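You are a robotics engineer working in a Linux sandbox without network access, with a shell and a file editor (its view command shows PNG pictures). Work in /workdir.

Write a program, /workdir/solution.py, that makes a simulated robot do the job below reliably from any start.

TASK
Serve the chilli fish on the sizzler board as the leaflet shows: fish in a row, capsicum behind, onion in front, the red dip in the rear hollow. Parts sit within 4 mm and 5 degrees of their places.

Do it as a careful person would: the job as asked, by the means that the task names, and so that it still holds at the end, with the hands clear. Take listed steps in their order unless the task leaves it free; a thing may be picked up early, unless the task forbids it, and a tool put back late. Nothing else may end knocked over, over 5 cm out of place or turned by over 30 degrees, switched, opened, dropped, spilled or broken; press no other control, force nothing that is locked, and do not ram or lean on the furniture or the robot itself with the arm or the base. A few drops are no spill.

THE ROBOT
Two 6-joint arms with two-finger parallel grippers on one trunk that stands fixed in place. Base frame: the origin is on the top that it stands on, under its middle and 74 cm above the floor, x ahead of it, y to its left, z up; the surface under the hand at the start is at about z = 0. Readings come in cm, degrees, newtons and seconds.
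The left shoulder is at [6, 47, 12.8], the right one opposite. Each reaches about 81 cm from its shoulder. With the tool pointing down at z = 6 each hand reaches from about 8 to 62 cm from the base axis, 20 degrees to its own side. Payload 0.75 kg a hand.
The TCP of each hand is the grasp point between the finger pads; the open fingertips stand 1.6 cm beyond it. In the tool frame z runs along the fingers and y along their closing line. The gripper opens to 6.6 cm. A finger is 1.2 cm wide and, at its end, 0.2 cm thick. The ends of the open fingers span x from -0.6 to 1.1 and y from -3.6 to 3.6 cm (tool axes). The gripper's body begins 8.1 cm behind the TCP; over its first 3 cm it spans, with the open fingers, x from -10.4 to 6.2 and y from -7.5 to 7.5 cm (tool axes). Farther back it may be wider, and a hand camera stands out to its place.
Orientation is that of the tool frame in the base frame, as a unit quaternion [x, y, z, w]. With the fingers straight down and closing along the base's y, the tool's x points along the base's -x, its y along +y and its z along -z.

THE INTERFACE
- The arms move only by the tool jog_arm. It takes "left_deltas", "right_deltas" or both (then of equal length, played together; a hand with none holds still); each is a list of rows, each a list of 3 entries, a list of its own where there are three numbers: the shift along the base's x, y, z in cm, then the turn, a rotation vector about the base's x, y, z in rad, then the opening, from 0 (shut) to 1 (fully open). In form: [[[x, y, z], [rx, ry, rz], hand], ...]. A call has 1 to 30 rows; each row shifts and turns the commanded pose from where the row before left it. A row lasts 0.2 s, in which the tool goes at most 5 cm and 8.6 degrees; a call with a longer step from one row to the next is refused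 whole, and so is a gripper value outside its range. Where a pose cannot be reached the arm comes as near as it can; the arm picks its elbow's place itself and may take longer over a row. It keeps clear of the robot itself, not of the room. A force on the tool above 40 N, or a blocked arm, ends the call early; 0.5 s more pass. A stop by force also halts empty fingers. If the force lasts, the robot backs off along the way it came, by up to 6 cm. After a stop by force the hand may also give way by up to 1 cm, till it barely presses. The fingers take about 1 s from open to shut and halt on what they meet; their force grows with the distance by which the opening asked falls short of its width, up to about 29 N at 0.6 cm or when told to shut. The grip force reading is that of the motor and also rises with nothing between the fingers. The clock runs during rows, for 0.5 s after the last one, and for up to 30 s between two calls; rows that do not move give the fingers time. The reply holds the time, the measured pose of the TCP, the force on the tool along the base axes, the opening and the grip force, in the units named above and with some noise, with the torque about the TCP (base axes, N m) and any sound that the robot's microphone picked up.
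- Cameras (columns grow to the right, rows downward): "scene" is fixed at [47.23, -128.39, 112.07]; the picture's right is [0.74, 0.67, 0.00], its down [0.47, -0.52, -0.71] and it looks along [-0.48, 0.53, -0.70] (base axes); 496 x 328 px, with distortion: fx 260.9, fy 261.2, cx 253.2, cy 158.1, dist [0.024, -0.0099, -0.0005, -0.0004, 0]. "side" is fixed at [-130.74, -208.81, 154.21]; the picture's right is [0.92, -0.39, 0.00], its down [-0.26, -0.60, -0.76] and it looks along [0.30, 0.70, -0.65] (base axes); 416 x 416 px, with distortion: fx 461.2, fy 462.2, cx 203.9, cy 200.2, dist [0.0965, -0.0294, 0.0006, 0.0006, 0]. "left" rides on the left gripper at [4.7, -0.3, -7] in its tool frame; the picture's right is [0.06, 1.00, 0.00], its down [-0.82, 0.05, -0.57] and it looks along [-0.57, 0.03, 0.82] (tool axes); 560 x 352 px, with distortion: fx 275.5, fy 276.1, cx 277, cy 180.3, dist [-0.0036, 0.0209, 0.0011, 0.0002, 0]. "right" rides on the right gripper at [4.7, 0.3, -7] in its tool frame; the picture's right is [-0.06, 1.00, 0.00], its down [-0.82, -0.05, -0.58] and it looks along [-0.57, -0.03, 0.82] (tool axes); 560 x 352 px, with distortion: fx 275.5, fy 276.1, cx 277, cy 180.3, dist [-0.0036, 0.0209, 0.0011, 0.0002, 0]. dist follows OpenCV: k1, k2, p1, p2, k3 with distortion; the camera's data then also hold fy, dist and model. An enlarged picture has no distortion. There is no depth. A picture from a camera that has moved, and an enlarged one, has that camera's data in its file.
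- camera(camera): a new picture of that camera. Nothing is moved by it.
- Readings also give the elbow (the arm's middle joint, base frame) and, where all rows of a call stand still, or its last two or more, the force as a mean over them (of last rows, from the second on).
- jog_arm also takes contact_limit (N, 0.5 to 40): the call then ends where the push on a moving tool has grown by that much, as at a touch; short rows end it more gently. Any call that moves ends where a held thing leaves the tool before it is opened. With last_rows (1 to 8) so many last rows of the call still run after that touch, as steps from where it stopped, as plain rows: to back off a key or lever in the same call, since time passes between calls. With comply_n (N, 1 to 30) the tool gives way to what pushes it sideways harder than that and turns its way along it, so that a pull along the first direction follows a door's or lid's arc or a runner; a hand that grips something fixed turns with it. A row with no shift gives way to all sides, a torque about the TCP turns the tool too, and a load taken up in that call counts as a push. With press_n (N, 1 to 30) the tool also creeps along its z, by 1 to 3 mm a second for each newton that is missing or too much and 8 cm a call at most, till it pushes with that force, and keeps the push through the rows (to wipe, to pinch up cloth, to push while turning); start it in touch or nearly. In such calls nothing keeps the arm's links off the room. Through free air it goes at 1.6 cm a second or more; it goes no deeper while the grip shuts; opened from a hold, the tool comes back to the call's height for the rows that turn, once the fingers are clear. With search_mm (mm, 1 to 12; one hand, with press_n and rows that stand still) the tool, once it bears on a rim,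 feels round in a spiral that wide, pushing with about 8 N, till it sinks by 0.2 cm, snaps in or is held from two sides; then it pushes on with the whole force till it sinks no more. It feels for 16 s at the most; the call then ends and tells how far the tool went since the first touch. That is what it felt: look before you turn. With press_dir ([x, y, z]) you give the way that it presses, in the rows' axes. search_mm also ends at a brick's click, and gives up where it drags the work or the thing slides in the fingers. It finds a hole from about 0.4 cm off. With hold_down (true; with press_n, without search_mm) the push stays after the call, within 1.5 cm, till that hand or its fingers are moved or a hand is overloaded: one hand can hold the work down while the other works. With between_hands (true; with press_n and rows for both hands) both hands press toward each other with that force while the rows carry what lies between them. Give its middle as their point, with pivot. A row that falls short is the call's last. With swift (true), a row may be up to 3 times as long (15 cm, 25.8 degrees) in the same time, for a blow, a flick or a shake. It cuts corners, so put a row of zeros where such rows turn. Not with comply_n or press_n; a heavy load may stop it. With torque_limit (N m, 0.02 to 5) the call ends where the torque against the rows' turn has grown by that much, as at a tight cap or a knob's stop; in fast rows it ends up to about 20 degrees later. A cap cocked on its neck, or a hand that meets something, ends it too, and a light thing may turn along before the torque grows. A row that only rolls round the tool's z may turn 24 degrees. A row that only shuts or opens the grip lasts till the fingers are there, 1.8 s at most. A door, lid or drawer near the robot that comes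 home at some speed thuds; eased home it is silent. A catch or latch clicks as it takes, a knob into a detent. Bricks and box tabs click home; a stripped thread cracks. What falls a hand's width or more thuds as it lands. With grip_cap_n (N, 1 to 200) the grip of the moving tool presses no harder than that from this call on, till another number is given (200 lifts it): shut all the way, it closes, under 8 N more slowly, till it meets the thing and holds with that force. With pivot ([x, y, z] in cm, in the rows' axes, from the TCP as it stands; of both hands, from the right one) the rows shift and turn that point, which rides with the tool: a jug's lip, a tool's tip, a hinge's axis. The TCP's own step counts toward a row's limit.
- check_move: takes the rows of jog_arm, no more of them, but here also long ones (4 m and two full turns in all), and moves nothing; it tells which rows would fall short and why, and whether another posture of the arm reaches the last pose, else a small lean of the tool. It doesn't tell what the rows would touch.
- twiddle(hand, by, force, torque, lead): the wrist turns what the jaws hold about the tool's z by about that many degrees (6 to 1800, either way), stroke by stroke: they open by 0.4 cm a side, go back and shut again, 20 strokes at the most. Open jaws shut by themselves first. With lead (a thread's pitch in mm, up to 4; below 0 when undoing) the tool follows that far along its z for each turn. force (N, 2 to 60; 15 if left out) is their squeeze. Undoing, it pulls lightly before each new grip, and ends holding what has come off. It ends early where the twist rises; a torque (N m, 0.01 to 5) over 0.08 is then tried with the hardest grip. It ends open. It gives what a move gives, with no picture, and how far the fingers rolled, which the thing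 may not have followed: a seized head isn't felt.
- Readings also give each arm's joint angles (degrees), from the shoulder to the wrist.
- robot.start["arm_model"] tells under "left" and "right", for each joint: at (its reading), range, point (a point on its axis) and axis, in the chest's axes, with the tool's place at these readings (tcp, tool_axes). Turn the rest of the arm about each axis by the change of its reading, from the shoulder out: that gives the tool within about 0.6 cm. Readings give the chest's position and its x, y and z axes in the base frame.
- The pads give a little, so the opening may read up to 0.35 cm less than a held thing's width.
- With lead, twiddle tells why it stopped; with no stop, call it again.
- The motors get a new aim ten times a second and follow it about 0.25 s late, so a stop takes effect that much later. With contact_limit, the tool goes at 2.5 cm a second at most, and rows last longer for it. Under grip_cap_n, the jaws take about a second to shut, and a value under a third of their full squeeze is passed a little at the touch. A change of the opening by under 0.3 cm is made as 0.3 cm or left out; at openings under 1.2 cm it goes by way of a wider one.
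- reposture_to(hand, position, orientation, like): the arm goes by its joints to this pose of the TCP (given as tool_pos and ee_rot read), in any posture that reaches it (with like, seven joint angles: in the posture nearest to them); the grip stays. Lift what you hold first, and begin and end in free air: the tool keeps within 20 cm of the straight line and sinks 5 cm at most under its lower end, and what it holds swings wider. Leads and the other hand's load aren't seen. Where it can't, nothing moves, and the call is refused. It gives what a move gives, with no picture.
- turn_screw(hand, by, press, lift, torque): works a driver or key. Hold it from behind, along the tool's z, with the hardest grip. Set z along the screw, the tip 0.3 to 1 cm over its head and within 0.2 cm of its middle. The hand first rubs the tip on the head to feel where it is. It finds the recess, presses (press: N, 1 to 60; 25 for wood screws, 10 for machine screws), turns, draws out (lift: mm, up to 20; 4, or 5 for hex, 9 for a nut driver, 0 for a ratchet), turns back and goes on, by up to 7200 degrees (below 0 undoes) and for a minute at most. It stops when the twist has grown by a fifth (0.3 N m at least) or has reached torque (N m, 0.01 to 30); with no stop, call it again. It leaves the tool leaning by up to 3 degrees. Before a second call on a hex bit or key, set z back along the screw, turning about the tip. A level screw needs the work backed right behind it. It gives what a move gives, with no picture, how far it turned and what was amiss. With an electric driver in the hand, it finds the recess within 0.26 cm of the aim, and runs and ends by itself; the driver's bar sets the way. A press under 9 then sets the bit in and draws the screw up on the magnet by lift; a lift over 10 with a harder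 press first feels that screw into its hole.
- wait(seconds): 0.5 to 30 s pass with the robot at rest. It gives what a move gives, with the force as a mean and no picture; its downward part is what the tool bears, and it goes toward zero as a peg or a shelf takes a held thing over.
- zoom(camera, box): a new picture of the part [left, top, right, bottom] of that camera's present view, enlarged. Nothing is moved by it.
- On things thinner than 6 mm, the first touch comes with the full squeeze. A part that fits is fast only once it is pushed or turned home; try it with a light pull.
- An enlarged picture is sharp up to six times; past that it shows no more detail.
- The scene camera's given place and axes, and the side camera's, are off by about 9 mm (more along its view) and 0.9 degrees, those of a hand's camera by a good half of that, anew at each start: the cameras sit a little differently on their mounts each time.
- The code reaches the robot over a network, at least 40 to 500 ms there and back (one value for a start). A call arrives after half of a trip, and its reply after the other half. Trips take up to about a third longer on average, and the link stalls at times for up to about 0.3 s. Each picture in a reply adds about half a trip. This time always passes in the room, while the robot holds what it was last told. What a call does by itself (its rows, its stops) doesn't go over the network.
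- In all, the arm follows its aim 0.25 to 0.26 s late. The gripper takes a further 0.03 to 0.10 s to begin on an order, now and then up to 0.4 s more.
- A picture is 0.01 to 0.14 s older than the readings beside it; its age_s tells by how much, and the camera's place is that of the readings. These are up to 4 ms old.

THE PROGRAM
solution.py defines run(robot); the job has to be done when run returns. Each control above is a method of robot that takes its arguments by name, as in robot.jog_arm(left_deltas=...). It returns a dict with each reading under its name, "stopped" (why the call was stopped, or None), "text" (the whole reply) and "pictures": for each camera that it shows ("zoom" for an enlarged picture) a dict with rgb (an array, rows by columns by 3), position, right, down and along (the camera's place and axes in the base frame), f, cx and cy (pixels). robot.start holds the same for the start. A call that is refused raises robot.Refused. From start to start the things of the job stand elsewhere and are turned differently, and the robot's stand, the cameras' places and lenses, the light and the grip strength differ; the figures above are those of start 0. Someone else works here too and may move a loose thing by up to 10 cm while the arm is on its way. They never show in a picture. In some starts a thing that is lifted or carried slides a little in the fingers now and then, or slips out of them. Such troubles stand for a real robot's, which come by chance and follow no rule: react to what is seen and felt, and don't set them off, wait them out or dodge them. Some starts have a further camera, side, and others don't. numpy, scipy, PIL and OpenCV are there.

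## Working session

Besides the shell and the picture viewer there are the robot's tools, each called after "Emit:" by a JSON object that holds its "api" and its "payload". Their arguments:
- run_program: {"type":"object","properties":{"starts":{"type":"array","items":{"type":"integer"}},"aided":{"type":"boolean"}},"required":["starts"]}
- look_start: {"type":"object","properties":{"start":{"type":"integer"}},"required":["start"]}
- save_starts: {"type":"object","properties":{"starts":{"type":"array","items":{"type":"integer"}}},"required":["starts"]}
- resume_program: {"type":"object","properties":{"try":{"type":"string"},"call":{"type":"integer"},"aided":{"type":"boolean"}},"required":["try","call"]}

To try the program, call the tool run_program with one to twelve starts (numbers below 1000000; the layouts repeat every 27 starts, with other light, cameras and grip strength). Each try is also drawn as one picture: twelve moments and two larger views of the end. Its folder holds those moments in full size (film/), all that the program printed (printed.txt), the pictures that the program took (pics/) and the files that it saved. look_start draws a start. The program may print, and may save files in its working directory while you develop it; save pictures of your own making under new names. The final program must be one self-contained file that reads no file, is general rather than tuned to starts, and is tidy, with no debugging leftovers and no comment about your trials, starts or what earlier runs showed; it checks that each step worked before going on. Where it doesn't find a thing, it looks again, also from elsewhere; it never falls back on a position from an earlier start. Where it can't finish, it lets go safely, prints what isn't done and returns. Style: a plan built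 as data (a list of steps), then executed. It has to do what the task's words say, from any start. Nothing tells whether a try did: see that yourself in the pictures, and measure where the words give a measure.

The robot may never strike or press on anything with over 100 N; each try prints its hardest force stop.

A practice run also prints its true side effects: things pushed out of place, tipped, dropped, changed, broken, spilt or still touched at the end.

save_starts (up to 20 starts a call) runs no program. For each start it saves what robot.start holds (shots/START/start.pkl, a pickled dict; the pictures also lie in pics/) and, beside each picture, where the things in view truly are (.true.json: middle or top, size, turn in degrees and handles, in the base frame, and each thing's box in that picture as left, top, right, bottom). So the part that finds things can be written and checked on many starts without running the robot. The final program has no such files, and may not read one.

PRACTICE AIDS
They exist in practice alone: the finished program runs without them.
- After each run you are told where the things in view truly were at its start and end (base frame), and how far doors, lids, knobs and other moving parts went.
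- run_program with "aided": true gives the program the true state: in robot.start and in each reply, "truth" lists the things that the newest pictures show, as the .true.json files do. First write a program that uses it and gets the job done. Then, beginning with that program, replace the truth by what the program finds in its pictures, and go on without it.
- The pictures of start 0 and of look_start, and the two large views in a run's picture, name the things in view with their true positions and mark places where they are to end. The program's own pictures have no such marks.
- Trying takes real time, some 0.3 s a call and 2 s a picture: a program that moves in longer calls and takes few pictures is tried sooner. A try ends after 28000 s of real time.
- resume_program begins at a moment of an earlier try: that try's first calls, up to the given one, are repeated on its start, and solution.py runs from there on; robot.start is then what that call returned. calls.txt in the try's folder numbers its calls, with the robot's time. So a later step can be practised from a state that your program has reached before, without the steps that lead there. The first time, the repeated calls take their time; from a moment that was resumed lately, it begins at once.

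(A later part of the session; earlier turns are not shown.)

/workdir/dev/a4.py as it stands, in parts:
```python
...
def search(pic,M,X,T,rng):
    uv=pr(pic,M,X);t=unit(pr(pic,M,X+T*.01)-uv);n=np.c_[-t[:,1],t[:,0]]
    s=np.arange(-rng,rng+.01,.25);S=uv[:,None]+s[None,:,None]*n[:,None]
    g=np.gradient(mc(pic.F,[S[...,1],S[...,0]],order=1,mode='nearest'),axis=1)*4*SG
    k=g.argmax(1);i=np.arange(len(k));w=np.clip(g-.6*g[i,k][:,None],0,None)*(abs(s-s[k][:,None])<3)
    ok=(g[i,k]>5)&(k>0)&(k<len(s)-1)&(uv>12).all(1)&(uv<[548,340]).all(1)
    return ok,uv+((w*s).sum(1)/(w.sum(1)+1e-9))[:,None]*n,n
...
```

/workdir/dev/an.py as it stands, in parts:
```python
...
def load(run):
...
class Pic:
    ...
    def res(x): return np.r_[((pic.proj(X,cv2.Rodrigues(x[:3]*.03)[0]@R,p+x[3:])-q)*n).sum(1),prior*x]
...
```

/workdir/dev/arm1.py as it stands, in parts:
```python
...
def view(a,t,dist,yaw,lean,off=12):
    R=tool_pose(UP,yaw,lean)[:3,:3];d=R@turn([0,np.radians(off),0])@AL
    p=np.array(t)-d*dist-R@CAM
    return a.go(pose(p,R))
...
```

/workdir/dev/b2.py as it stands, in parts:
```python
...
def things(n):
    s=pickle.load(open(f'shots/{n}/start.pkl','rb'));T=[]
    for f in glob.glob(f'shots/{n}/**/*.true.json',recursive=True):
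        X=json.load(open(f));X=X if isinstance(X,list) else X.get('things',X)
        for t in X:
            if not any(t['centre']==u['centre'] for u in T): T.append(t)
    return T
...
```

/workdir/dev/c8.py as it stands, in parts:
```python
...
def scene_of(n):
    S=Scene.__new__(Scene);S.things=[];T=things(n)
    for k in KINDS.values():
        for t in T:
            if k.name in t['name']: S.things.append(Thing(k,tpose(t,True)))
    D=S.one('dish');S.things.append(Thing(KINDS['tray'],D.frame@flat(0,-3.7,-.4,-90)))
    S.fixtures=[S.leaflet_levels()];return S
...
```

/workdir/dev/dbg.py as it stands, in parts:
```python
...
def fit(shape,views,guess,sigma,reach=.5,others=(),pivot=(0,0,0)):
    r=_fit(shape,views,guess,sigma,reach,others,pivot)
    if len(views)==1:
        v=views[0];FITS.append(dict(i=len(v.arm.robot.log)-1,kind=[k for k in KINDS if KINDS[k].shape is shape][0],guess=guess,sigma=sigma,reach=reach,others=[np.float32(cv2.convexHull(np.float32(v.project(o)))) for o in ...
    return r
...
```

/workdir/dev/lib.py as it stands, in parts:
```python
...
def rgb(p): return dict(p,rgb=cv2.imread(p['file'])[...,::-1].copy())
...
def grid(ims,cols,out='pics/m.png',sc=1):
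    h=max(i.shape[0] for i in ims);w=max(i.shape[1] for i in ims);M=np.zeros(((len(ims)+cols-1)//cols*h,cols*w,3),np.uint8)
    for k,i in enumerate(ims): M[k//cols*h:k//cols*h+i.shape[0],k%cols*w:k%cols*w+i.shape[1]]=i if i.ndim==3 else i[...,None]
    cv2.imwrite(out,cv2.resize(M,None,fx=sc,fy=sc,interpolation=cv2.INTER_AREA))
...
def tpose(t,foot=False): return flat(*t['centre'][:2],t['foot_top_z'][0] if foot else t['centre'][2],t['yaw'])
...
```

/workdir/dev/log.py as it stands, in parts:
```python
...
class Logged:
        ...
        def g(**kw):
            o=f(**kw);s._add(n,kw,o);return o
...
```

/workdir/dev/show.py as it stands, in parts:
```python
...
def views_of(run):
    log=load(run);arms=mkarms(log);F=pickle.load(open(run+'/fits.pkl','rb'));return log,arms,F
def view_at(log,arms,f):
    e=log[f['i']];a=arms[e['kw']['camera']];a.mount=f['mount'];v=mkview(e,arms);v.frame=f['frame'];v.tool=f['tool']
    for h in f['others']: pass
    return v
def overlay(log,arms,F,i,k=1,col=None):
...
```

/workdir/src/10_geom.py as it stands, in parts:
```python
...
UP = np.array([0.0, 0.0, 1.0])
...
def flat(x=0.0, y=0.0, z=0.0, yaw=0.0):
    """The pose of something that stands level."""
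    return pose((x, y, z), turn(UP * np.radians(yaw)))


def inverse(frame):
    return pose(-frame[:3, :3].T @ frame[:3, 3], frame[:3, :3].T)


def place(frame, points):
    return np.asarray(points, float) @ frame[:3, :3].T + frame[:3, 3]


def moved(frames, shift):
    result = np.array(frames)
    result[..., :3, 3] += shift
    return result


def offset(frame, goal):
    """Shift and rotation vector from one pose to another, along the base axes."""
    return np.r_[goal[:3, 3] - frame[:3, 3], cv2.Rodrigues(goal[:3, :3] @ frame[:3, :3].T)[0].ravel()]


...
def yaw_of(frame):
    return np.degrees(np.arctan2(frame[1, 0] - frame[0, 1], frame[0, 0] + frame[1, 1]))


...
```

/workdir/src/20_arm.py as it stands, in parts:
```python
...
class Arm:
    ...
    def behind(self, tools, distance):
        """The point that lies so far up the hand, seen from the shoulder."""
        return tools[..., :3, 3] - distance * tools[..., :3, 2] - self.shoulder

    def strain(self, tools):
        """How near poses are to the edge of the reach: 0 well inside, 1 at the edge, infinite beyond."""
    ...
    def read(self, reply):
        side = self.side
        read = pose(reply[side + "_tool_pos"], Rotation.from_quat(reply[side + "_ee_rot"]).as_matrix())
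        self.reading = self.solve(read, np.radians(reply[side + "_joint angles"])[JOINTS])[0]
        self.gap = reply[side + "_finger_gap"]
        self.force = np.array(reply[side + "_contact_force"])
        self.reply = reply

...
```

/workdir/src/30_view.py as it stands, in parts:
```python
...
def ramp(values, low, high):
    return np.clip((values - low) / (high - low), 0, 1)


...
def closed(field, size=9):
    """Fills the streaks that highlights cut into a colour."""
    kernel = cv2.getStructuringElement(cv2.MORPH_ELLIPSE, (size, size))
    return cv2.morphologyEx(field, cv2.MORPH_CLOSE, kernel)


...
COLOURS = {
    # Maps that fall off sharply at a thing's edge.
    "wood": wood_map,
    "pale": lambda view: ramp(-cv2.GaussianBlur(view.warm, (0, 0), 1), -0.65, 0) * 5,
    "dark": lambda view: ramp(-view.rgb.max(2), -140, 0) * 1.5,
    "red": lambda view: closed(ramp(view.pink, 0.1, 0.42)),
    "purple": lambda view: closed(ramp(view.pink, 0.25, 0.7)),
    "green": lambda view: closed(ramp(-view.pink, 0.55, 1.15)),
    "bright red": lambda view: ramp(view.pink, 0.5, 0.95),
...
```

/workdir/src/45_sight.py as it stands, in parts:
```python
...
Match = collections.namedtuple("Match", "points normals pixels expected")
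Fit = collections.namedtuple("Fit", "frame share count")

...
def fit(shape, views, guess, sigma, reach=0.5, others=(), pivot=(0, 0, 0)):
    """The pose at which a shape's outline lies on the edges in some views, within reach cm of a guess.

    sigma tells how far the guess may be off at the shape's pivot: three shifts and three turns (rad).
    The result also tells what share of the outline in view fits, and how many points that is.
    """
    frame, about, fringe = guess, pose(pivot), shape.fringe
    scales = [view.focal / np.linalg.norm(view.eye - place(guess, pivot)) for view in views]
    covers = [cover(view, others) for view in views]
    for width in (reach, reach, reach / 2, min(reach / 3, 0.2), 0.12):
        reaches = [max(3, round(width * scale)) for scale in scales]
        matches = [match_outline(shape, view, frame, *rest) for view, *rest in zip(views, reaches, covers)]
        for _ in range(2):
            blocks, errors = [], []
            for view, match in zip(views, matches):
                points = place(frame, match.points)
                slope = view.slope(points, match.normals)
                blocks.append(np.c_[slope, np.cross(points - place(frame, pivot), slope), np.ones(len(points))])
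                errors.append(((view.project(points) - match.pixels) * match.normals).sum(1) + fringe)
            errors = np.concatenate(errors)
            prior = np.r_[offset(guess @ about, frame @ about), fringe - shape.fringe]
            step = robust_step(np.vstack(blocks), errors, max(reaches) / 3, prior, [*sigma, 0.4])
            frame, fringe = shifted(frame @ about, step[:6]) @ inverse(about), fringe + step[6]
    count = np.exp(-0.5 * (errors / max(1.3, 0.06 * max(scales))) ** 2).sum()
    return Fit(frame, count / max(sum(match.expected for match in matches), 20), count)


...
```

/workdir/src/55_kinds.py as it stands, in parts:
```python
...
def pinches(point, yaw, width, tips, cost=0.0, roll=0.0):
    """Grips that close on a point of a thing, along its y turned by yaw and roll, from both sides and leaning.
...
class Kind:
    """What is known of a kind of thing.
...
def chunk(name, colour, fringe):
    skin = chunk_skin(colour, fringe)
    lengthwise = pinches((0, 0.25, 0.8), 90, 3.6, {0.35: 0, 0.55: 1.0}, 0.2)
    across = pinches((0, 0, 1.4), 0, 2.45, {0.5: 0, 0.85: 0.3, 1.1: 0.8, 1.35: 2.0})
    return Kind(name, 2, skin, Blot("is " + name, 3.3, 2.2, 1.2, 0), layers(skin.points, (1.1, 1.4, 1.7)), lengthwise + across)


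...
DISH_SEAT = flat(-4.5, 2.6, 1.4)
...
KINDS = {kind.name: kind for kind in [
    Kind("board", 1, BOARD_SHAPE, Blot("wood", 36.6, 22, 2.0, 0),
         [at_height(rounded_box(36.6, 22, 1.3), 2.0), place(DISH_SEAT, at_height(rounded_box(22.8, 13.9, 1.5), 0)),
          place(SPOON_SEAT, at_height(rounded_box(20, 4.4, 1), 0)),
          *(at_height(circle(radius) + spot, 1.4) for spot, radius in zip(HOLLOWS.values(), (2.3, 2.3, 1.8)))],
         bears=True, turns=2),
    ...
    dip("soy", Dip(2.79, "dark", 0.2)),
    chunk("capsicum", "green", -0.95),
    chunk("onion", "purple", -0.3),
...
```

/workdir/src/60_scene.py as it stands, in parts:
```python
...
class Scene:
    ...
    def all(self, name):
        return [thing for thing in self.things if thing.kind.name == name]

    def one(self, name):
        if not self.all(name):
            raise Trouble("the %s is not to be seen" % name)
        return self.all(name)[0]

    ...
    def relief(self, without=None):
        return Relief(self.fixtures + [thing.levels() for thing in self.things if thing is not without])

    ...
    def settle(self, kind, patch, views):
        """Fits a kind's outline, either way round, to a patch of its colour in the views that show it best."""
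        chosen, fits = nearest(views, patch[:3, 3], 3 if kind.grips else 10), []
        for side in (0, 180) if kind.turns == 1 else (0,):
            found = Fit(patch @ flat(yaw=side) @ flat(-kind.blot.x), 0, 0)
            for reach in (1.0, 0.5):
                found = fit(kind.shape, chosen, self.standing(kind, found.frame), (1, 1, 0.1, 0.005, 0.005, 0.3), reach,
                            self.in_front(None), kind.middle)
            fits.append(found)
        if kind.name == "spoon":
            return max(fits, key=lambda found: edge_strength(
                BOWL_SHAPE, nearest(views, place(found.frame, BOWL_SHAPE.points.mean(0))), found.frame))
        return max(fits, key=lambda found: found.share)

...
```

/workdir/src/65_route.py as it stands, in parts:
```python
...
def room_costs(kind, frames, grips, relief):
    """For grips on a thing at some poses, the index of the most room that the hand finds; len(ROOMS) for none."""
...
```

View /workdir/pics/m.png

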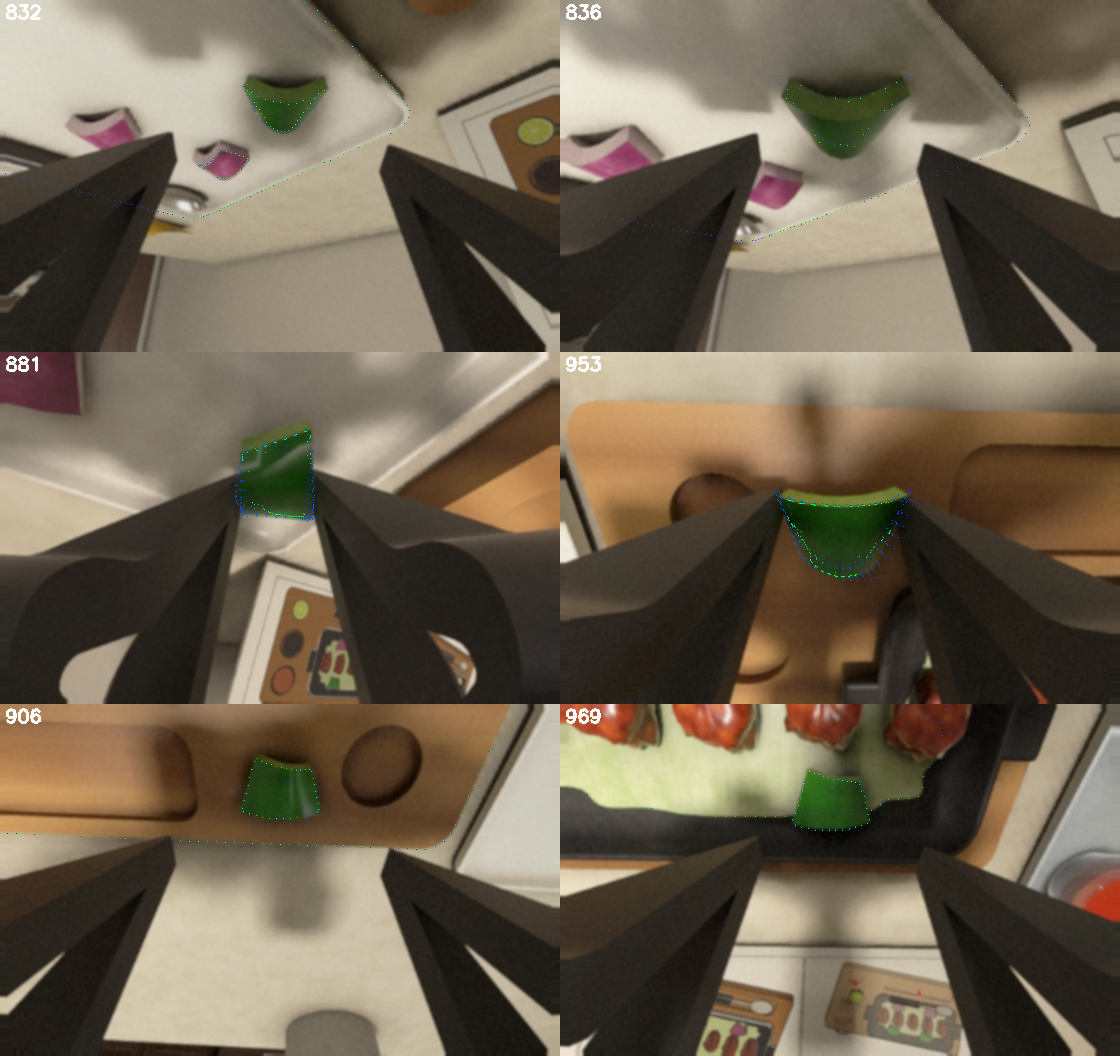

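```bash
cd /workdir; cat > dev/d12.py <<'E'
from show import *
import lib
def refit(run,kind,variants,standing=True,brief=False):
    log,arms,F=views_of(run);res={k:[] for k in variants};sh=KINDS[kind].shape
    for f in F:
        if f['kind']!=kind or (f['sigma'][3]==.01)!=standing or f['reach']<.5: continue
        v=view_at(log,arms,f)
        for h in f['others']: m=np.zeros(v.hidden.shape,np.uint8);cv2.fillConvexPoly(m,np.int32(np.clip(h,-2000,2000)),1);v.hidden=np.maximum(v.hidden,cv2.dilate(m,np.ones((5,5),np.uint8)))
        s='%d '%f['i']
        for k,(fn,fr) in variants.items():
            v.maps={sh.colour:np.float32(fn(v))};sh.fringe=fr;r=fit(sh,[v],f['guess'],f['sigma'],f['reach'],(),f['pivot'])
            o=offset(f['found'][0],r.frame);s+='| %.2f %s %.1f '%(r.share,o[:3],np.degrees(o[5]));res[k].append(r.share)
        if not brief: print(s)
    print({k:round(np.mean(x),2) for k,x in res.items()})
if __name__=='__main__':
    gr=lambda v:np.log(v.rgb[...,1]+8)-np.log(v.rgb[...,0]+8)
    np.set_printoptions(precision=2)
    refit('runs/014_start25','capsicum',{'old':(COLOURS['green'],-.95),'a':(lambda v:closed(ramp(gr(v),0.05,.6)),-.5),'b':(lambda v:closed(ramp(gr(v),0.1,.45)),-0.2)})
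    log,arms,F=views_of('runs/014_start25');I=[]
    for i in (832,836,953,969):
        v=view_at(log,arms,[f for f in F if f['i']==i][0]);I+=[np.uint8(255*x[50:250,180:400]) for x in (ramp(-v.pink,0,1.5),ramp(gr(v),0,1))]
    grid(I,4,sc=1.4)
E
python3 dev/d12.py 2>&1 | tail -20
```

```text
826 | 0.96 [0. 0. 0.] 0.0 | 0.97 [ 0.   -0.   -0.01] -0.0 | 0.97 [ 0.   -0.   -0.02] 0.0 
832 | 0.56 [0. 0. 0.] 0.0 | 0.80 [0.05 0.03 0.02] 1.3 | 0.72 [ 0.05  0.   -0.01] 0.9 
836 | 0.31 [0. 0. 0.] 0.0 | 0.40 [ 0.75 -0.7  -0.09] 1.8 | 0.38 [ 0.67 -0.86 -0.17] -3.5 
869 | 0.96 [0. 0. 0.] 0.0 | 0.97 [ 0.   -0.   -0.01] 0.0 | 0.97 [ 0.   -0.   -0.02] 0.1 
872 | 0.87 [0. 0. 0.] 0.0 | 0.91 [0.01 0.01 0.01] 0.1 | 0.92 [ 0.02  0.   -0.01] -0.1 
876 | 0.82 [0. 0. 0.] 0.0 | 0.96 [0.01 0.   0.02] 0.1 | 0.91 [ 0.03  0.02 -0.02] -0.0 
878 | 0.88 [0. 0. 0.] 0.0 | 0.97 [-0.   -0.    0.03] 0.2 | 0.97 [ 0.02  0.01 -0.01] 0.2 
901 | 0.93 [0. 0. 0.] 0.0 | 0.93 [ 0.01  0.03 -0.06] -0.0 | 0.91 [ 0.01  0.03 -0.08] -0.2 
906 | 0.89 [0. 0. 0.] 0.0 | 0.97 [-0.03  0.   -0.04] 0.0 | 0.96 [-0.04 -0.   -0.07] 0.2 
942 | 0.92 [0. 0. 0.] 0.0 | 0.92 [ 0.03 -0.   -0.06] -0.0 | 0.93 [ 0.03 -0.01 -0.07] -0.2 
944 | 0.91 [0. 0. 0.] 0.0 | 0.95 [ 0.01  0.   -0.06] -0.2 | 0.94 [ 0.01 -0.01 -0.08] -0.2 
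948 | 0.93 [0. 0. 0.] 0.0 | 0.91 [ 0.04  0.   -0.07] -0.0 | 0.90 [ 0.04 -0.01 -0.09] -0.2 
950 | 0.85 [0. 0. 0.] 0.0 | 0.91 [ 0.05 -0.   -0.08] 0.0 | 0.87 [ 0.05 -0.01 -0.09] -0.0 
967 | 0.66 [0. 0. 0.] 0.0 | 0.77 [-0.02 -0.01 -0.03] 1.3 | 0.74 [-0.01 -0.   -0.03] 0.7 
969 | 0.78 [0. 0. 0.] 0.0 | 0.79 [0.02 0.01 0.01] 0.1 | 0.79 [ 0.02  0.01 -0.  ] 0.0 
{'old': np.float64(0.82), 'a': np.float64(0.88), 'b': np.float64(0.86)}
```

View /workdir/pics/m.png

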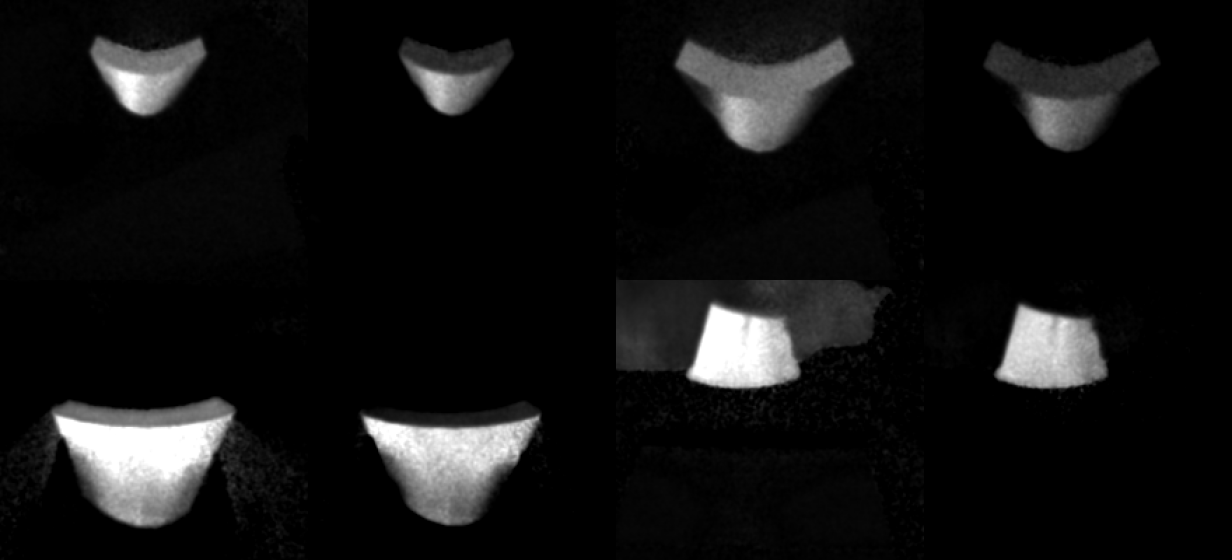

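```bash
cd /workdir; cat > dev/d13.py <<'E'
from lib import *
run=sorted(glob.glob('runs/*'+sys.argv[1]))[-1];log=load(run);B=None;last=None
for i,e in enumerate(log[:int(sys.argv[3])]):
    for t in e['out'].get('truth',[]):
        if 'board' in t['name']: B=t
    for t in e['out'].get('truth',[]):
        if sys.argv[2] in t['name'] and e['call']=='camera':
            r=inverse(tpose(B,True))@tpose(t);s='%s yaw %.0f tilt %s foot %s board %s'%(r[:3,3],yaw_of(r),t['tilt'],t['foot_top_z'][0],B['centre'][:2])
            if s!=last: print(i,s)
            last=s
E
python3 dev/d13.py 014_start25 dish 215 2>&1 | head -24; sed -n 36,57p runs/014_start25/notes.txt | cut -c1-150
```

```text
4 [-37.721   2.918   1.4  ] yaw 88 tilt 0 foot 0.4 board [35.7, 17.0]
70 [-38.124   2.832   5.   ] yaw 88 tilt 16 foot 2.0 board [35.7, 17.0]
73 [-4.882  3.472  5.2  ] yaw 0 tilt 18 foot 1.7 board [35.7, 17.0]
75 [-4.482  3.459  5.3  ] yaw -1 tilt 18 foot 1.9 board [35.7, 17.0]
79 [-4.389  3.255  5.2  ] yaw 0 tilt 18 foot 1.9 board [35.7, 17.0]
84 [-4.503  2.859  2.5  ] yaw 0 tilt 0 foot 1.4 board [35.7, 17.0]
98 [-4.4    2.955  6.9  ] yaw 0 tilt 13 foot 4.3 board [35.7, 17.0]
101 [-4.096  3.045  5.1  ] yaw -1 tilt 13 foot 2.4 board [35.7, 17.0]
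103 [-4.093  3.145  5.   ] yaw -1 tilt 13 foot 2.3 board [35.7, 17.0]
107 [-4.093  3.145  4.7  ] yaw -1 tilt 13 foot 2.0 board [35.7, 17.0]
112 [-4.107  2.745  2.5  ] yaw -1 tilt 0 foot 1.5 board [35.7, 17.0]
126 [-3.993  3.141  7.   ] yaw 0 tilt 13 foot 4.3 board [35.7, 17.0]
128 [-3.889  3.238  5.7  ] yaw -1 tilt 14 foot 2.8 board [35.7, 17.0]
130 [-3.893  3.138  5.9  ] yaw -1 tilt 14 foot 3.1 board [35.7, 17.0]
133 [-4.093  3.145  4.8  ] yaw -1 tilt 13 foot 2.0 board [35.7, 17.0]
139 [-4.103  2.845  2.5  ] yaw 0 tilt 0 foot 1.4 board [35.7, 17.0]
153 [-4.096  3.045  7.1  ] yaw -1 tilt 13 foot 4.4 board [35.7, 16.9]
155 [-4.303  2.852  5.1  ] yaw 1 tilt 13 foot 2.2 board [35.7, 16.9]
158 [-4.196  3.048  5.7  ] yaw 0 tilt 13 foot 2.7 board [35.7, 16.9]
162 [-4.393  3.155  4.8  ] yaw 0 tilt 13 foot 1.9 board [35.7, 16.9]
167 [-4.403  2.855  2.5  ] yaw 0 tilt 0 foot 1.4 board [35.7, 16.9]
181 [-4.196  3.048  7.2  ] yaw 0 tilt 13 foot 4.5 board [35.7, 16.9]
183 [-4.207  2.748  5.7  ] yaw 0 tilt 13 foot 2.9 board [35.7, 16.9]
185 [-4.3    2.952  5.6  ] yaw 0 tilt 13 foot 2.9 board [35.7, 16.9]
   align tray 0.89 58 [ 0.1   0.09  0.   -0.27 -0.18 -0.14]
   watch dish 0.99 53 [37.49 54.3   0.4 ] -0.7 0.01 TRUE-est [ 0.42  0.23 -0.  ] yaw -0.3 tilt 0 pic 59
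   align tray 0.93 36 [-0.08 -0.05 -0.03 -0.07  0.1  -0.03]
   watch dish 0.98 42 [37.52 54.33  0.4 ] -0.5 0.01 TRUE-est [ 0.38  0.21 -0.  ] yaw -0.6 tilt 0 pic 63
   align tray 0.94 19 [-0.   -0.02 -0.    0.    0.   -0.05]
   watch dish 0.96 39 [37.58 54.33  0.4 ] -0.6 0.04 TRUE-est [ 0.33  0.21 -0.  ] yaw -0.5 tilt 0 pic 66
  at Room(opening=0.7, keep=0.35, cost=0.0) [0.06 0.16 0.13 0.   0.   0.  ] [-3.  -3.5  1.8]
  shut 0.38 0.70 26.50
   feel 3 1.00 29 [ 0.   -0.11  0.03 16.67 -1.    0.45] tilt 16.6 gap 0.53 TRUE-est [ 0.32  0.19 -0.05] yaw -1.2 tilt 16 pic 70
   align board 0.90 41 [ 0.21 -0.07  0.09  0.01  0.22 -0.03]
   feel 1 1.00 27 [-0.01  0.   -0.    0.07 -0.78 -0.07] tilt 17.7 gap 0.56 TRUE-est [ 0.35 -0.07  0.02] yaw -0.4 tilt 18 pic 73
  put over [-0.05 -0.48 -4.79  0.53 -0.06 -0.44] 4.01
   align board 0.85 38 [-0.02 -0.08  0.03  0.03 -0.08  0.04]
   feel 1 1.00 27 [-0.    0.   -0.    0.07 -0.06 -0.1 ] tilt 17.7 gap 0.56 TRUE-est [ 0.36 -0.18  0.05] yaw -0.4 tilt 18 pic 75
  put near [-0.04 -0.08 -4.83  0.37 -0.14  0.55] 4.01
   align board 0.85 35 [-0.01 -0.01  0.01  0.01  0.01  0.14]
   feel 1 1.00 27 [-0.    0.   -0.   -0.   -0.02 -0.  ] tilt 17.6 gap 0.56 TRUE-est [ 0.26 -0.23  0.02] yaw 0.1 tilt 18 pic 79
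  put down [ 0.05 -0.05 -4.77 -0.22 -0.14 -0.03] 4.02
  set [ 0.15 -0.15 -0.63 -0.23 -0.47 -0.05] [0.7 0.5 0.1]
   align board 0.94 81 [-0.1  -0.27 -0.   -0.11 -0.22 -0.29]
   watch dish 0.99 62 [38.34 21.93  1.4 ] -88.9 -0.03 TRUE-est [ 0.07 -0.61  0.1 ] yaw -0.1 tilt 0 pic 84
CHECK dish 1 0.64 0.1 t=134
```

```bash
cd /workdir; cat > dev/d14.py <<'E'
from lib import *
ims=[]
for n in (7,12):
    f=glob.glob(f'shots/{n}/pics/*scene.png')[0];im=cv2.imread(f)[110:328,170:496];ims.append(cv2.resize(im,None,fx=2,fy=2,interpolation=cv2.INTER_CUBIC))
grid(ims,2)
from b2 import things
for n in range(27):
    T=things(n);g=lambda k:[t for t in T if k in t['name']][0]
    print(n,g('board')['centre'][:2],g('board')['yaw'],g('dish')['centre'][:2],g('dish')['yaw'],end=' | ')
print(set(t['name'] for n in range(27) for t in things(n)))
E
python3 dev/d14.py 2>&1 | tail
```

```text
0 [36.5, 14.7] -90.0 [37.8, 53.8] 4.0 | 1 [33.7, 3.3] -92.0 [38.5, 41.8] 0.0 | 2 [35.5, 7.4] -93.0 [39.2, 48.6] -3.0 | 3 [36.2, 8.1] -89.0 [37.4, 48.6] -4.0 | 4 [36.3, 2.2] -87.0 [36.6, 42.7] -2.0 | 5 [36.1, 8.1] -87.0 [38.2, 49.4] -10.0 | 6 [31.6, -1.9] -94.0 [33.0, 36.9] 1.0 | 7 [35.9, -1.6] -92.0 [36.6, 36.8] 1.0 | 8 [30.1, -2.9] -92.0 [33.6, 38.7] -10.0 | 9 [35.2, 3.7] -85.0 [38.6, 45.0] -11.0 | 10 [34.1, 13.7] -85.0 [38.6, 52.3] 0.0 | 11 [35.4, 7.9] -96.0 [36.5, 48.3] 7.0 | 12 [35.8, 9.0] -87.0 [39.7, 49.1] -4.0 | 13 [30.8, -2.3] -84.0 [32.6, 38.3] -9.0 | 14 [35.5, 8.8] -88.0 [37.5, 45.1] 0.0 | 15 [35.6, 13.5] -91.0 [38.2, 54.9] -3.0 | 16 [33.8, 3.0] -97.0 [37.5, 40.1] 0.0 | 17 [35.3, 8.0] -82.0 [37.2, 48.5] 6.0 | 18 [35.0, 7.4] -88.0 [38.0, 47.3] 0.0 | 19 [34.8, 3.5] -88.0 [37.5, 40.1] 0.0 | 20 [29.3, -0.5] -91.0 [32.0, 35.8] 2.0 | 21 [38.3, 3.0] -88.0 [36.6, 42.4] -1.0 | 22 [34.3, 8.1] -92.0 [37.5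, 45.1] 0.0 | 23 [35.0, 3.7] -95.0 [38.2, 42.6] 2.0 | 24 [33.9, 12.8] -92.0 [37.5, 50.1] 0.0 | 25 [35.7, 17.0] -88.0 [37.3, 54.8] 0.0 | 26 [36.2, 13.8] -88.0 [37.6, 52.1] -4.0 | {'glass of soy dip', 'lime half', 'capsicum chunk', 'black handled serving spoon', 'white food tray', 'glass of chilli dip', 'sizzler leaflet', 'red onion chunk', 'wooden sizzler board', 'black sizzler dish', 'glazed chilli fish piece'}
```

View /workdir/pics/m.png

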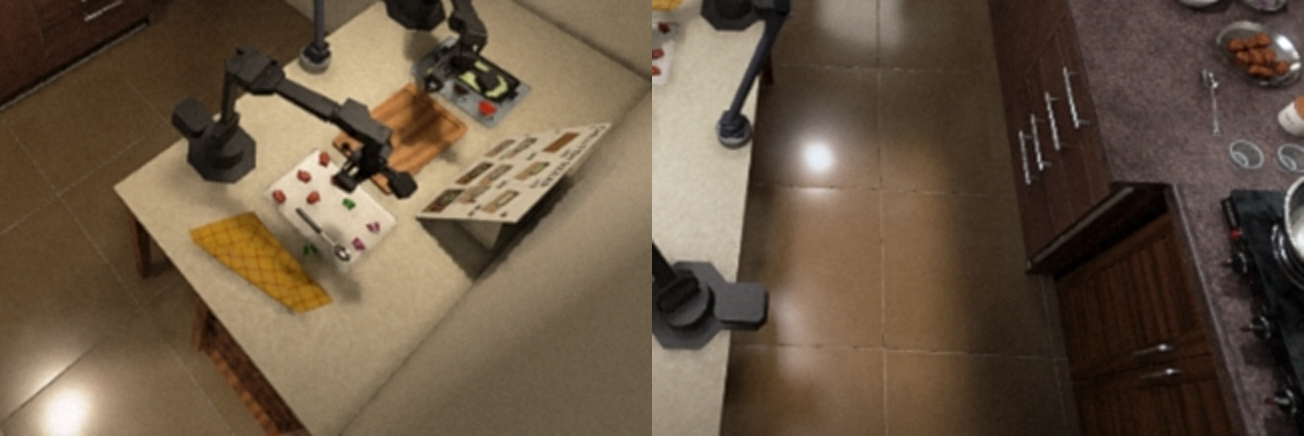

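```bash
cd /workdir; cat > dev/d15.py <<'E'
from c8 import *
import lib
for n in (7,6,8,13,21,4,1,20,16,23,19,9):
    S=scene_of(n);D=S.one('dish');G=S.one('board').frame@DISH_SEAT;rel=S.relief(D);s='%2d'%n
    for lean in (10,20,25,30,35,40,45):
        lib.LEANS=(lean,-lean);g=lib.pinches((0,6.75,1.3),0,.7,{.55:0},roll=-18)+lib.pinches((0,-6.75,1.3),0,.7,{.55:0},roll=18)
        K=Kind('dish',1,D.kind.shape,D.kind.blot,D.kind.levels,g,brush=.45);best=[]
        for k,x in enumerate(g):
            st=[float(arms[0].strain(moved(f@x.tool,h*UP))) for f in (D.frame,G) for h in (0,5)]
            if np.isfinite(st[:2]).all():
                r=[room_costs(K,f[None],np.array([k]),rel)[0] for f in (D.frame,G)]
                span=np.linalg.norm(arms[0].behind(moved(G@x.tool,5*UP),arms[0].hand))
                best.append((span,k,r))
        b=min(best) if best else None
        s+=' | %d: '%lean+('%.1f g%d r%d%d'%(b[0],b[1],*b[2]) if b else '-')
    print(s)
print(arms[0].upper,arms[0].fore,arms[0].hand,np.degrees(arms[0].range).ravel())
E
python3 dev/d15.py 2>&1 | tail -14
```

```text
 7 | 10: 46.8 g7 r31 | 20: 43.8 g7 r31 | 25: 42.4 g7 r31 | 30: 41.0 g7 r31 | 35: 39.7 g7 r31 | 40: 38.6 g7 r33 | 45: 37.5 g7 r33
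 6 | 10: 45.2 g7 r31 | 20: 42.1 g7 r31 | 25: 40.7 g7 r31 | 30: 39.2 g7 r31 | 35: 37.9 g7 r31 | 40: 36.7 g7 r33 | 45: 35.6 g7 r33
 8 | 10: 45.8 g7 r31 | 20: 42.6 g7 r31 | 25: 41.1 g7 r31 | 30: 39.5 g7 r31 | 35: 38.1 g7 r31 | 40: 36.8 g7 r33 | 45: 35.6 g7 r33
13 | 10: 46.5 g7 r31 | 20: 43.1 g7 r31 | 25: 41.4 g7 r31 | 30: 39.8 g7 r31 | 35: 38.2 g7 r31 | 40: 36.7 g7 r33 | 45: 35.4 g7 r33
21 | 10: 44.4 g7 r31 | 20: 41.4 g7 r31 | 25: 40.0 g7 r31 | 30: 38.7 g7 r31 | 35: 37.4 g7 r31 | 40: 36.2 g7 r33 | 45: 35.2 g7 r33
 4 | 10: 44.2 g7 r31 | 20: 41.1 g7 r31 | 25: 39.6 g7 r31 | 30: 38.2 g7 r31 | 35: 36.8 g7 r31 | 40: 35.6 g7 r33 | 45: 34.5 g7 r33
 1 | 10: 41.7 g7 r31 | 20: 38.8 g7 r31 | 25: 37.3 g7 r31 | 30: 36.0 g7 r31 | 35: 34.7 g7 r31 | 40: 33.5 g7 r33 | 45: 32.5 g7 r33
20 | 10: 43.5 g7 r31 | 20: 40.3 g7 r31 | 25: 38.7 g7 r31 | 30: 37.2 g7 r31 | 35: 35.7 g7 r31 | 40: 34.4 g7 r33 | 45: 33.1 g7 r33
16 | 10: 41.6 g7 r31 | 20: 38.9 g7 r31 | 25: 37.6 g7 r31 | 30: 36.4 g7 r31 | 35: 35.3 g7 r31 | 40: 34.3 g7 r33 | 45: 33.4 g7 r33
23 | 10: 41.7 g7 r31 | 20: 39.0 g7 r31 | 25: 37.7 g7 r31 | 30: 36.4 g7 r31 | 35: 35.3 g7 r31 | 40: 34.3 g7 r33 | 45: 33.4 g7 r33
19 | 10: 42.4 g7 r31 | 20: 39.3 g7 r31 | 25: 37.8 g7 r31 | 30: 36.4 g7 r31 | 35: 35.0 g7 r31 | 40: 33.8 g7 r33 | 45: 32.7 g7 r33
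 9 | 10: 42.7 g7 r31 | 20: 39.5 g7 r31 | 25: 38.0 g7 r31 | 30: 36.5 g7 r31 | 35: 35.1 g7 r31 | 40: 33.7 g7 r33 | 45: 32.6 g7 r33
30.590465834962366 29.99596806239132 19.972468550482184 [-175.  175. -104.   70.    2.  178. -175.  175. -105.  126. -175.  175.]
```

```bash
cd /workdir; sed -i 's/if np.isfinite(st\[:2\]).all():/if np.isfinite(st[:2]).all() and k<4:/; s/for n in (7,6,8,13,21,4,1,20,16,23,19,9)/for n in (7,6,8,13,21,4,1,20)/' dev/d15.py; python3 dev/d15.py 2>&1 | tail -14
```

```text
 7 | 10: 63.5 g0 r12 | 20: 60.6 g3 r11 | 25: 59.3 g3 r11 | 30: 71.9 g2 r11 | 35: 72.7 g2 r11 | 40: 73.4 g2 r33 | 45: 74.0 g2 r33
 6 | 10: 60.8 g3 r11 | 20: 58.3 g3 r11 | 25: 57.0 g3 r13 | 30: 69.9 g2 r11 | 35: 70.7 g2 r11 | 40: 71.4 g2 r33 | 45: 72.0 g2 r33
 8 | 10: 59.9 g3 r11 | 20: 57.2 g3 r11 | 25: 55.8 g3 r11 | 30: 54.5 g3 r11 | 35: 53.1 g3 r23 | 40: 51.8 g3 r33 | 45: 50.5 g3 r33
13 | 10: 57.6 g3 r11 | 20: 54.7 g3 r11 | 25: 53.2 g3 r11 | 30: 51.7 g3 r11 | 35: 50.3 g3 r21 | 40: 48.8 g3 r31 | 45: 47.4 g3 r33
21 | 10: 61.0 g3 r11 | 20: 58.5 g3 r11 | 25: 57.3 g3 r11 | 30: 56.0 g3 r11 | 35: 54.8 g3 r11 | 40: 53.6 g3 r33 | 45: 52.4 g3 r33
 4 | 10: 59.6 g3 r11 | 20: 57.1 g3 r11 | 25: 55.8 g3 r11 | 30: 54.5 g3 r11 | 35: 53.2 g3 r21 | 40: 51.9 g3 r31 | 45: 50.7 g3 r33
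 1 | 10: 58.4 g3 r11 | 20: 56.0 g3 r11 | 25: 54.7 g3 r11 | 30: 53.5 g3 r11 | 35: 52.3 g3 r13 | 40: 51.1 g3 r33 | 45: 49.9 g3 r33
20 | 10: 57.9 g0 r12 | 20: 55.2 g0 r12 | 25: 53.4 g3 r11 | 30: 67.0 g2 r11 | 35: 67.9 g2 r21 | 40: 68.6 g2 r33 | 45: 69.3 g2 r33
30.590465834962366 29.99596806239132 19.972468550482184 [-175.  175. -104.   70.    2.  178. -175.  175. -105.  126. -175.  175.]
```

```bash
cd /workdir; python3 - <<'E'
def sub(f,a,b,n=1):
    s=open('src/'+f).read();assert s.count(a)>=1,(f,a);open('src/'+f,'w').write(s.replace(a,b) if n==0 else s.replace(a,b,n))
sub('30_view.py','''"green": lambda view: closed(ramp(-view.pink, 0.55, 1.15)),''','''"green": lambda view: closed(ramp(view.yellow - view.warm, 0.05, 0.6)),''')
sub('55_kinds.py','chunk("capsicum", "green", -0.95)','chunk("capsicum", "green", -0.5)')
sub('45_sight.py','''Fit = collections.namedtuple("Fit", "frame share count")''','''Fit = collections.namedtuple("Fit", "frame share count doubt")''')
sub('45_sight.py','''    The result also tells what share of the outline in view fits, and how many points that is.
''','''    The result also tells what share of the outline in view fits, how many points that is, and by how
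    many cm a pixel's error could move the pivot sideways.
''')
sub('45_sight.py','''    count = np.exp(-0.5 * (errors / max(1.3, 0.06 * max(scales))) ** 2).sum()
    return Fit(frame, count / max(sum(match.expected for match in matches), 20), count)
''','''    fitting = np.exp(-0.5 * (errors / max(1.3, 0.06 * max(scales))) ** 2)
    jacobian = np.vstack(blocks) * fitting[:, None]
    spread = np.linalg.inv(jacobian.T @ jacobian + np.diag(np.r_[sigma, 0.4] ** -2))[:2, :2]
    share = fitting.sum() / max(sum(match.expected for match in matches), 20)
    return Fit(frame, share, fitting.sum(), np.linalg.norm(spread, 2) ** 0.5)
''')
sub('60_scene.py','flat(-kind.blot.x), 0, 0)','flat(-kind.blot.x), 0, 0, 0)')
E
cat > dev/d16.py <<'E'
from show import *
import re
log,arms,F=views_of('runs/014_start25');N={}
for l in open('runs/014_start25/notes.txt'):
    m=re.search(r'watch (\w+).*TRUE-est (\[.*\]) yaw (\S+).*pic (\d+)',l)
    if m: N[int(m[4])]=(m[1],m[2],m[3])
out={}
for f in F:
    if f['i'] in N and f['kind'] in('dish','board') and (f['i']<215 or f['i']%5==0):
        v=view_at(log,arms,f)
        for h in f['others']: m=np.zeros(v.hidden.shape,np.uint8);cv2.fillConvexPoly(m,np.int32(np.clip(h,-2000,2000)),1);v.hidden=np.maximum(v.hidden,cv2.dilate(m,np.ones((5,5),np.uint8)))
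        r=fit(KINDS[f['kind']].shape,[v],f['guess'],f['sigma'],f['reach'],(),f['pivot'])
        out.setdefault(f['i'],[]).append('%s %.2f %.3f'%(f['kind'],r.share,r.doubt))
for i,o in out.items(): print(i,*o,*N[i])
E
python3 dev/d16.py 2>&1 | tail -42
```

```text
57 dish 0.99 0.062 dish [ 0.4   0.04 -0.  ] -0.4
59 dish 0.99 0.100 dish [ 0.42  0.23 -0.  ] -0.3
63 dish 0.98 0.099 dish [ 0.38  0.21 -0.  ] -0.6
66 dish 0.96 0.097 dish [ 0.33  0.21 -0.  ] -0.5
84 board 0.94 0.157 dish 0.99 0.070 dish [ 0.07 -0.61  0.1 ] -0.1
86 board 0.85 0.227 dish 0.99 0.125 dish [ 0.26 -0.45  0.1 ] -0.7
90 board 0.75 0.300 dish 1.02 0.123 dish [ 0.26 -0.45  0.1 ] -0.6
93 board 0.72 0.300 dish 1.02 0.110 dish [ 0.26 -0.41  0.1 ] -0.0
112 board 0.96 0.155 dish 0.99 0.060 dish [ 0.03 -0.74  0.1 ] -0.9
114 board 0.86 0.227 dish 0.99 0.133 dish [ 0.21 -0.57  0.1 ] -0.8
118 board 0.73 0.300 dish 0.98 0.108 dish [ 0.19 -0.52  0.1 ] -1.1
121 board 0.66 0.300 dish 0.97 0.115 dish [ 0.16 -0.57  0.1 ] -0.5
139 board 0.97 0.154 dish 0.99 0.060 dish [ 0.07 -0.7   0.1 ] -0.4
141 board 0.85 0.228 dish 1.00 0.121 dish [ 0.27 -0.51  0.1 ] -0.7
145 board 0.78 0.300 dish 1.01 0.127 dish [ 0.25 -0.46  0.1 ] -0.0
148 board 0.71 0.300 dish 0.95 0.136 dish [ 0.18 -0.4   0.1 ] 1.4
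167 board 0.95 0.156 dish 0.99 0.060 dish [ 0.05 -0.61  0.1 ] -0.4
169 board 0.85 0.229 dish 1.02 0.130 dish [ 0.23 -0.43  0.1 ] -0.7
173 board 0.72 0.300 dish 0.97 0.112 dish [ 0.22 -0.41  0.1 ] -1.0
176 board 0.93 0.300 dish 0.96 0.103 dish [ 0.2  -0.35  0.1 ] 0.1
192 board 0.94 0.156 dish 0.99 0.060 dish [ 0.02 -0.62  0.  ] -0.4
194 board 0.88 0.224 dish 0.99 0.111 dish [ 0.18 -0.45  0.  ] -0.5
197 board 0.85 0.300 dish 0.99 0.131 dish [ 0.21 -0.4   0.  ] 0.3
200 board 0.92 0.300 dish 0.95 0.134 dish [ 0.16 -0.37  0.  ] 0.5
270 dish 0.95 0.038 fish [ 0.12 -0.08  0.02] -3.6
305 dish 0.97 0.050 fish [0.02 0.03 0.02] -0.6
340 dish 0.99 0.072 fish [0.09 0.03 0.02] -0.6
490 dish 0.99 0.072 fish [ 0.06 -0.05  0.02] -2.1
560 dish 0.98 0.030 fish [-0.01 -0.01  0.02] -0.5
655 dish 0.97 0.021 fish [0.03 0.03 0.02] 0.1
685 dish 0.97 0.024 fish [-0.05  0.03  0.02] -0.2
765 dish 0.98 0.031 fish [0.02 0.06 0.02] -0.8
950 dish 0.19 0.188 board 0.98 0.158 capsicum [-0.12  0.05  0.05] -0.7
```

```bash
cd /workdir; python3 dev/show.py 014_start25 84 90 79 70 2>&1 | tail -3
```

```text
(no output)
```

View /workdir/pics/m.png

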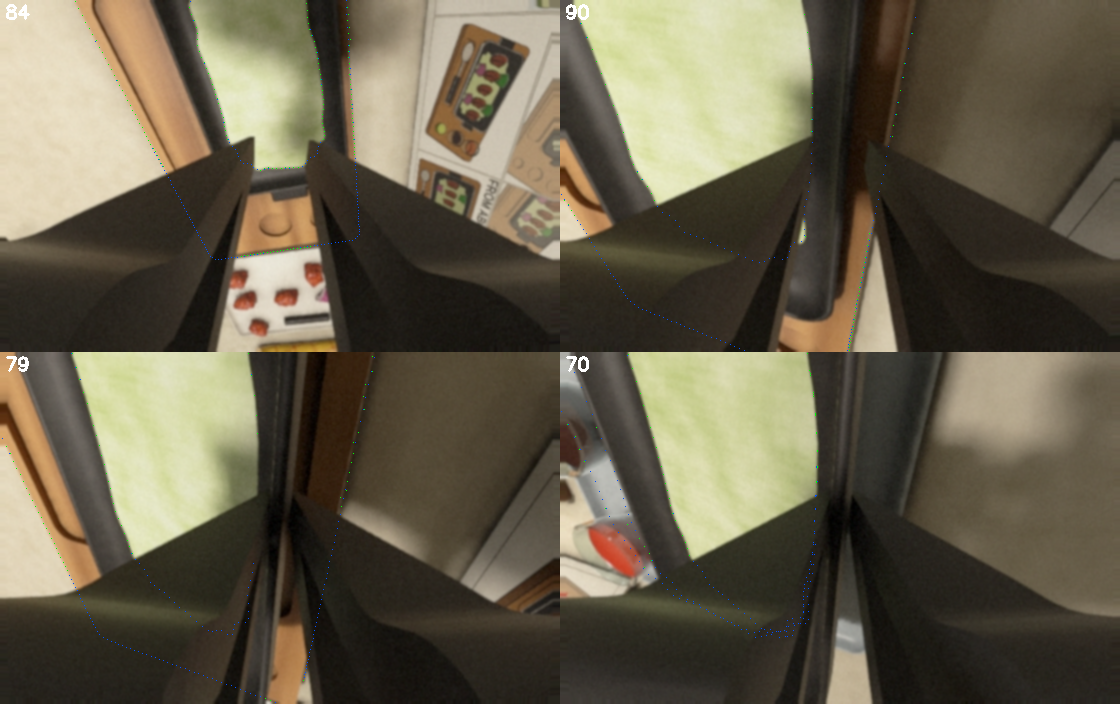

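```bash
cd /workdir; cat > dev/d17.py <<'E'
from show import *
log,arms,F=views_of('runs/014_start25');I=[]
for i in (90,79):
    f=[f for f in F if f['i']==i and f['kind']=='board'][0];v=view_at(log,arms,f);print(place(inverse(f['found'][0]),v.eye))
    for col in (None,'wood'):
        im=overlay(log,arms,F,i,3,col)
        if col is None: im=np.uint8(255*(im/255)**.6)
        I.append(im[0:450,720:1170])
grid(I,4,sc=.8)
E
python3 dev/d17.py 2>&1 | tail -3
```

```text
[-9.31  11.702 11.281]
[-8.876 11.252 14.071]
```

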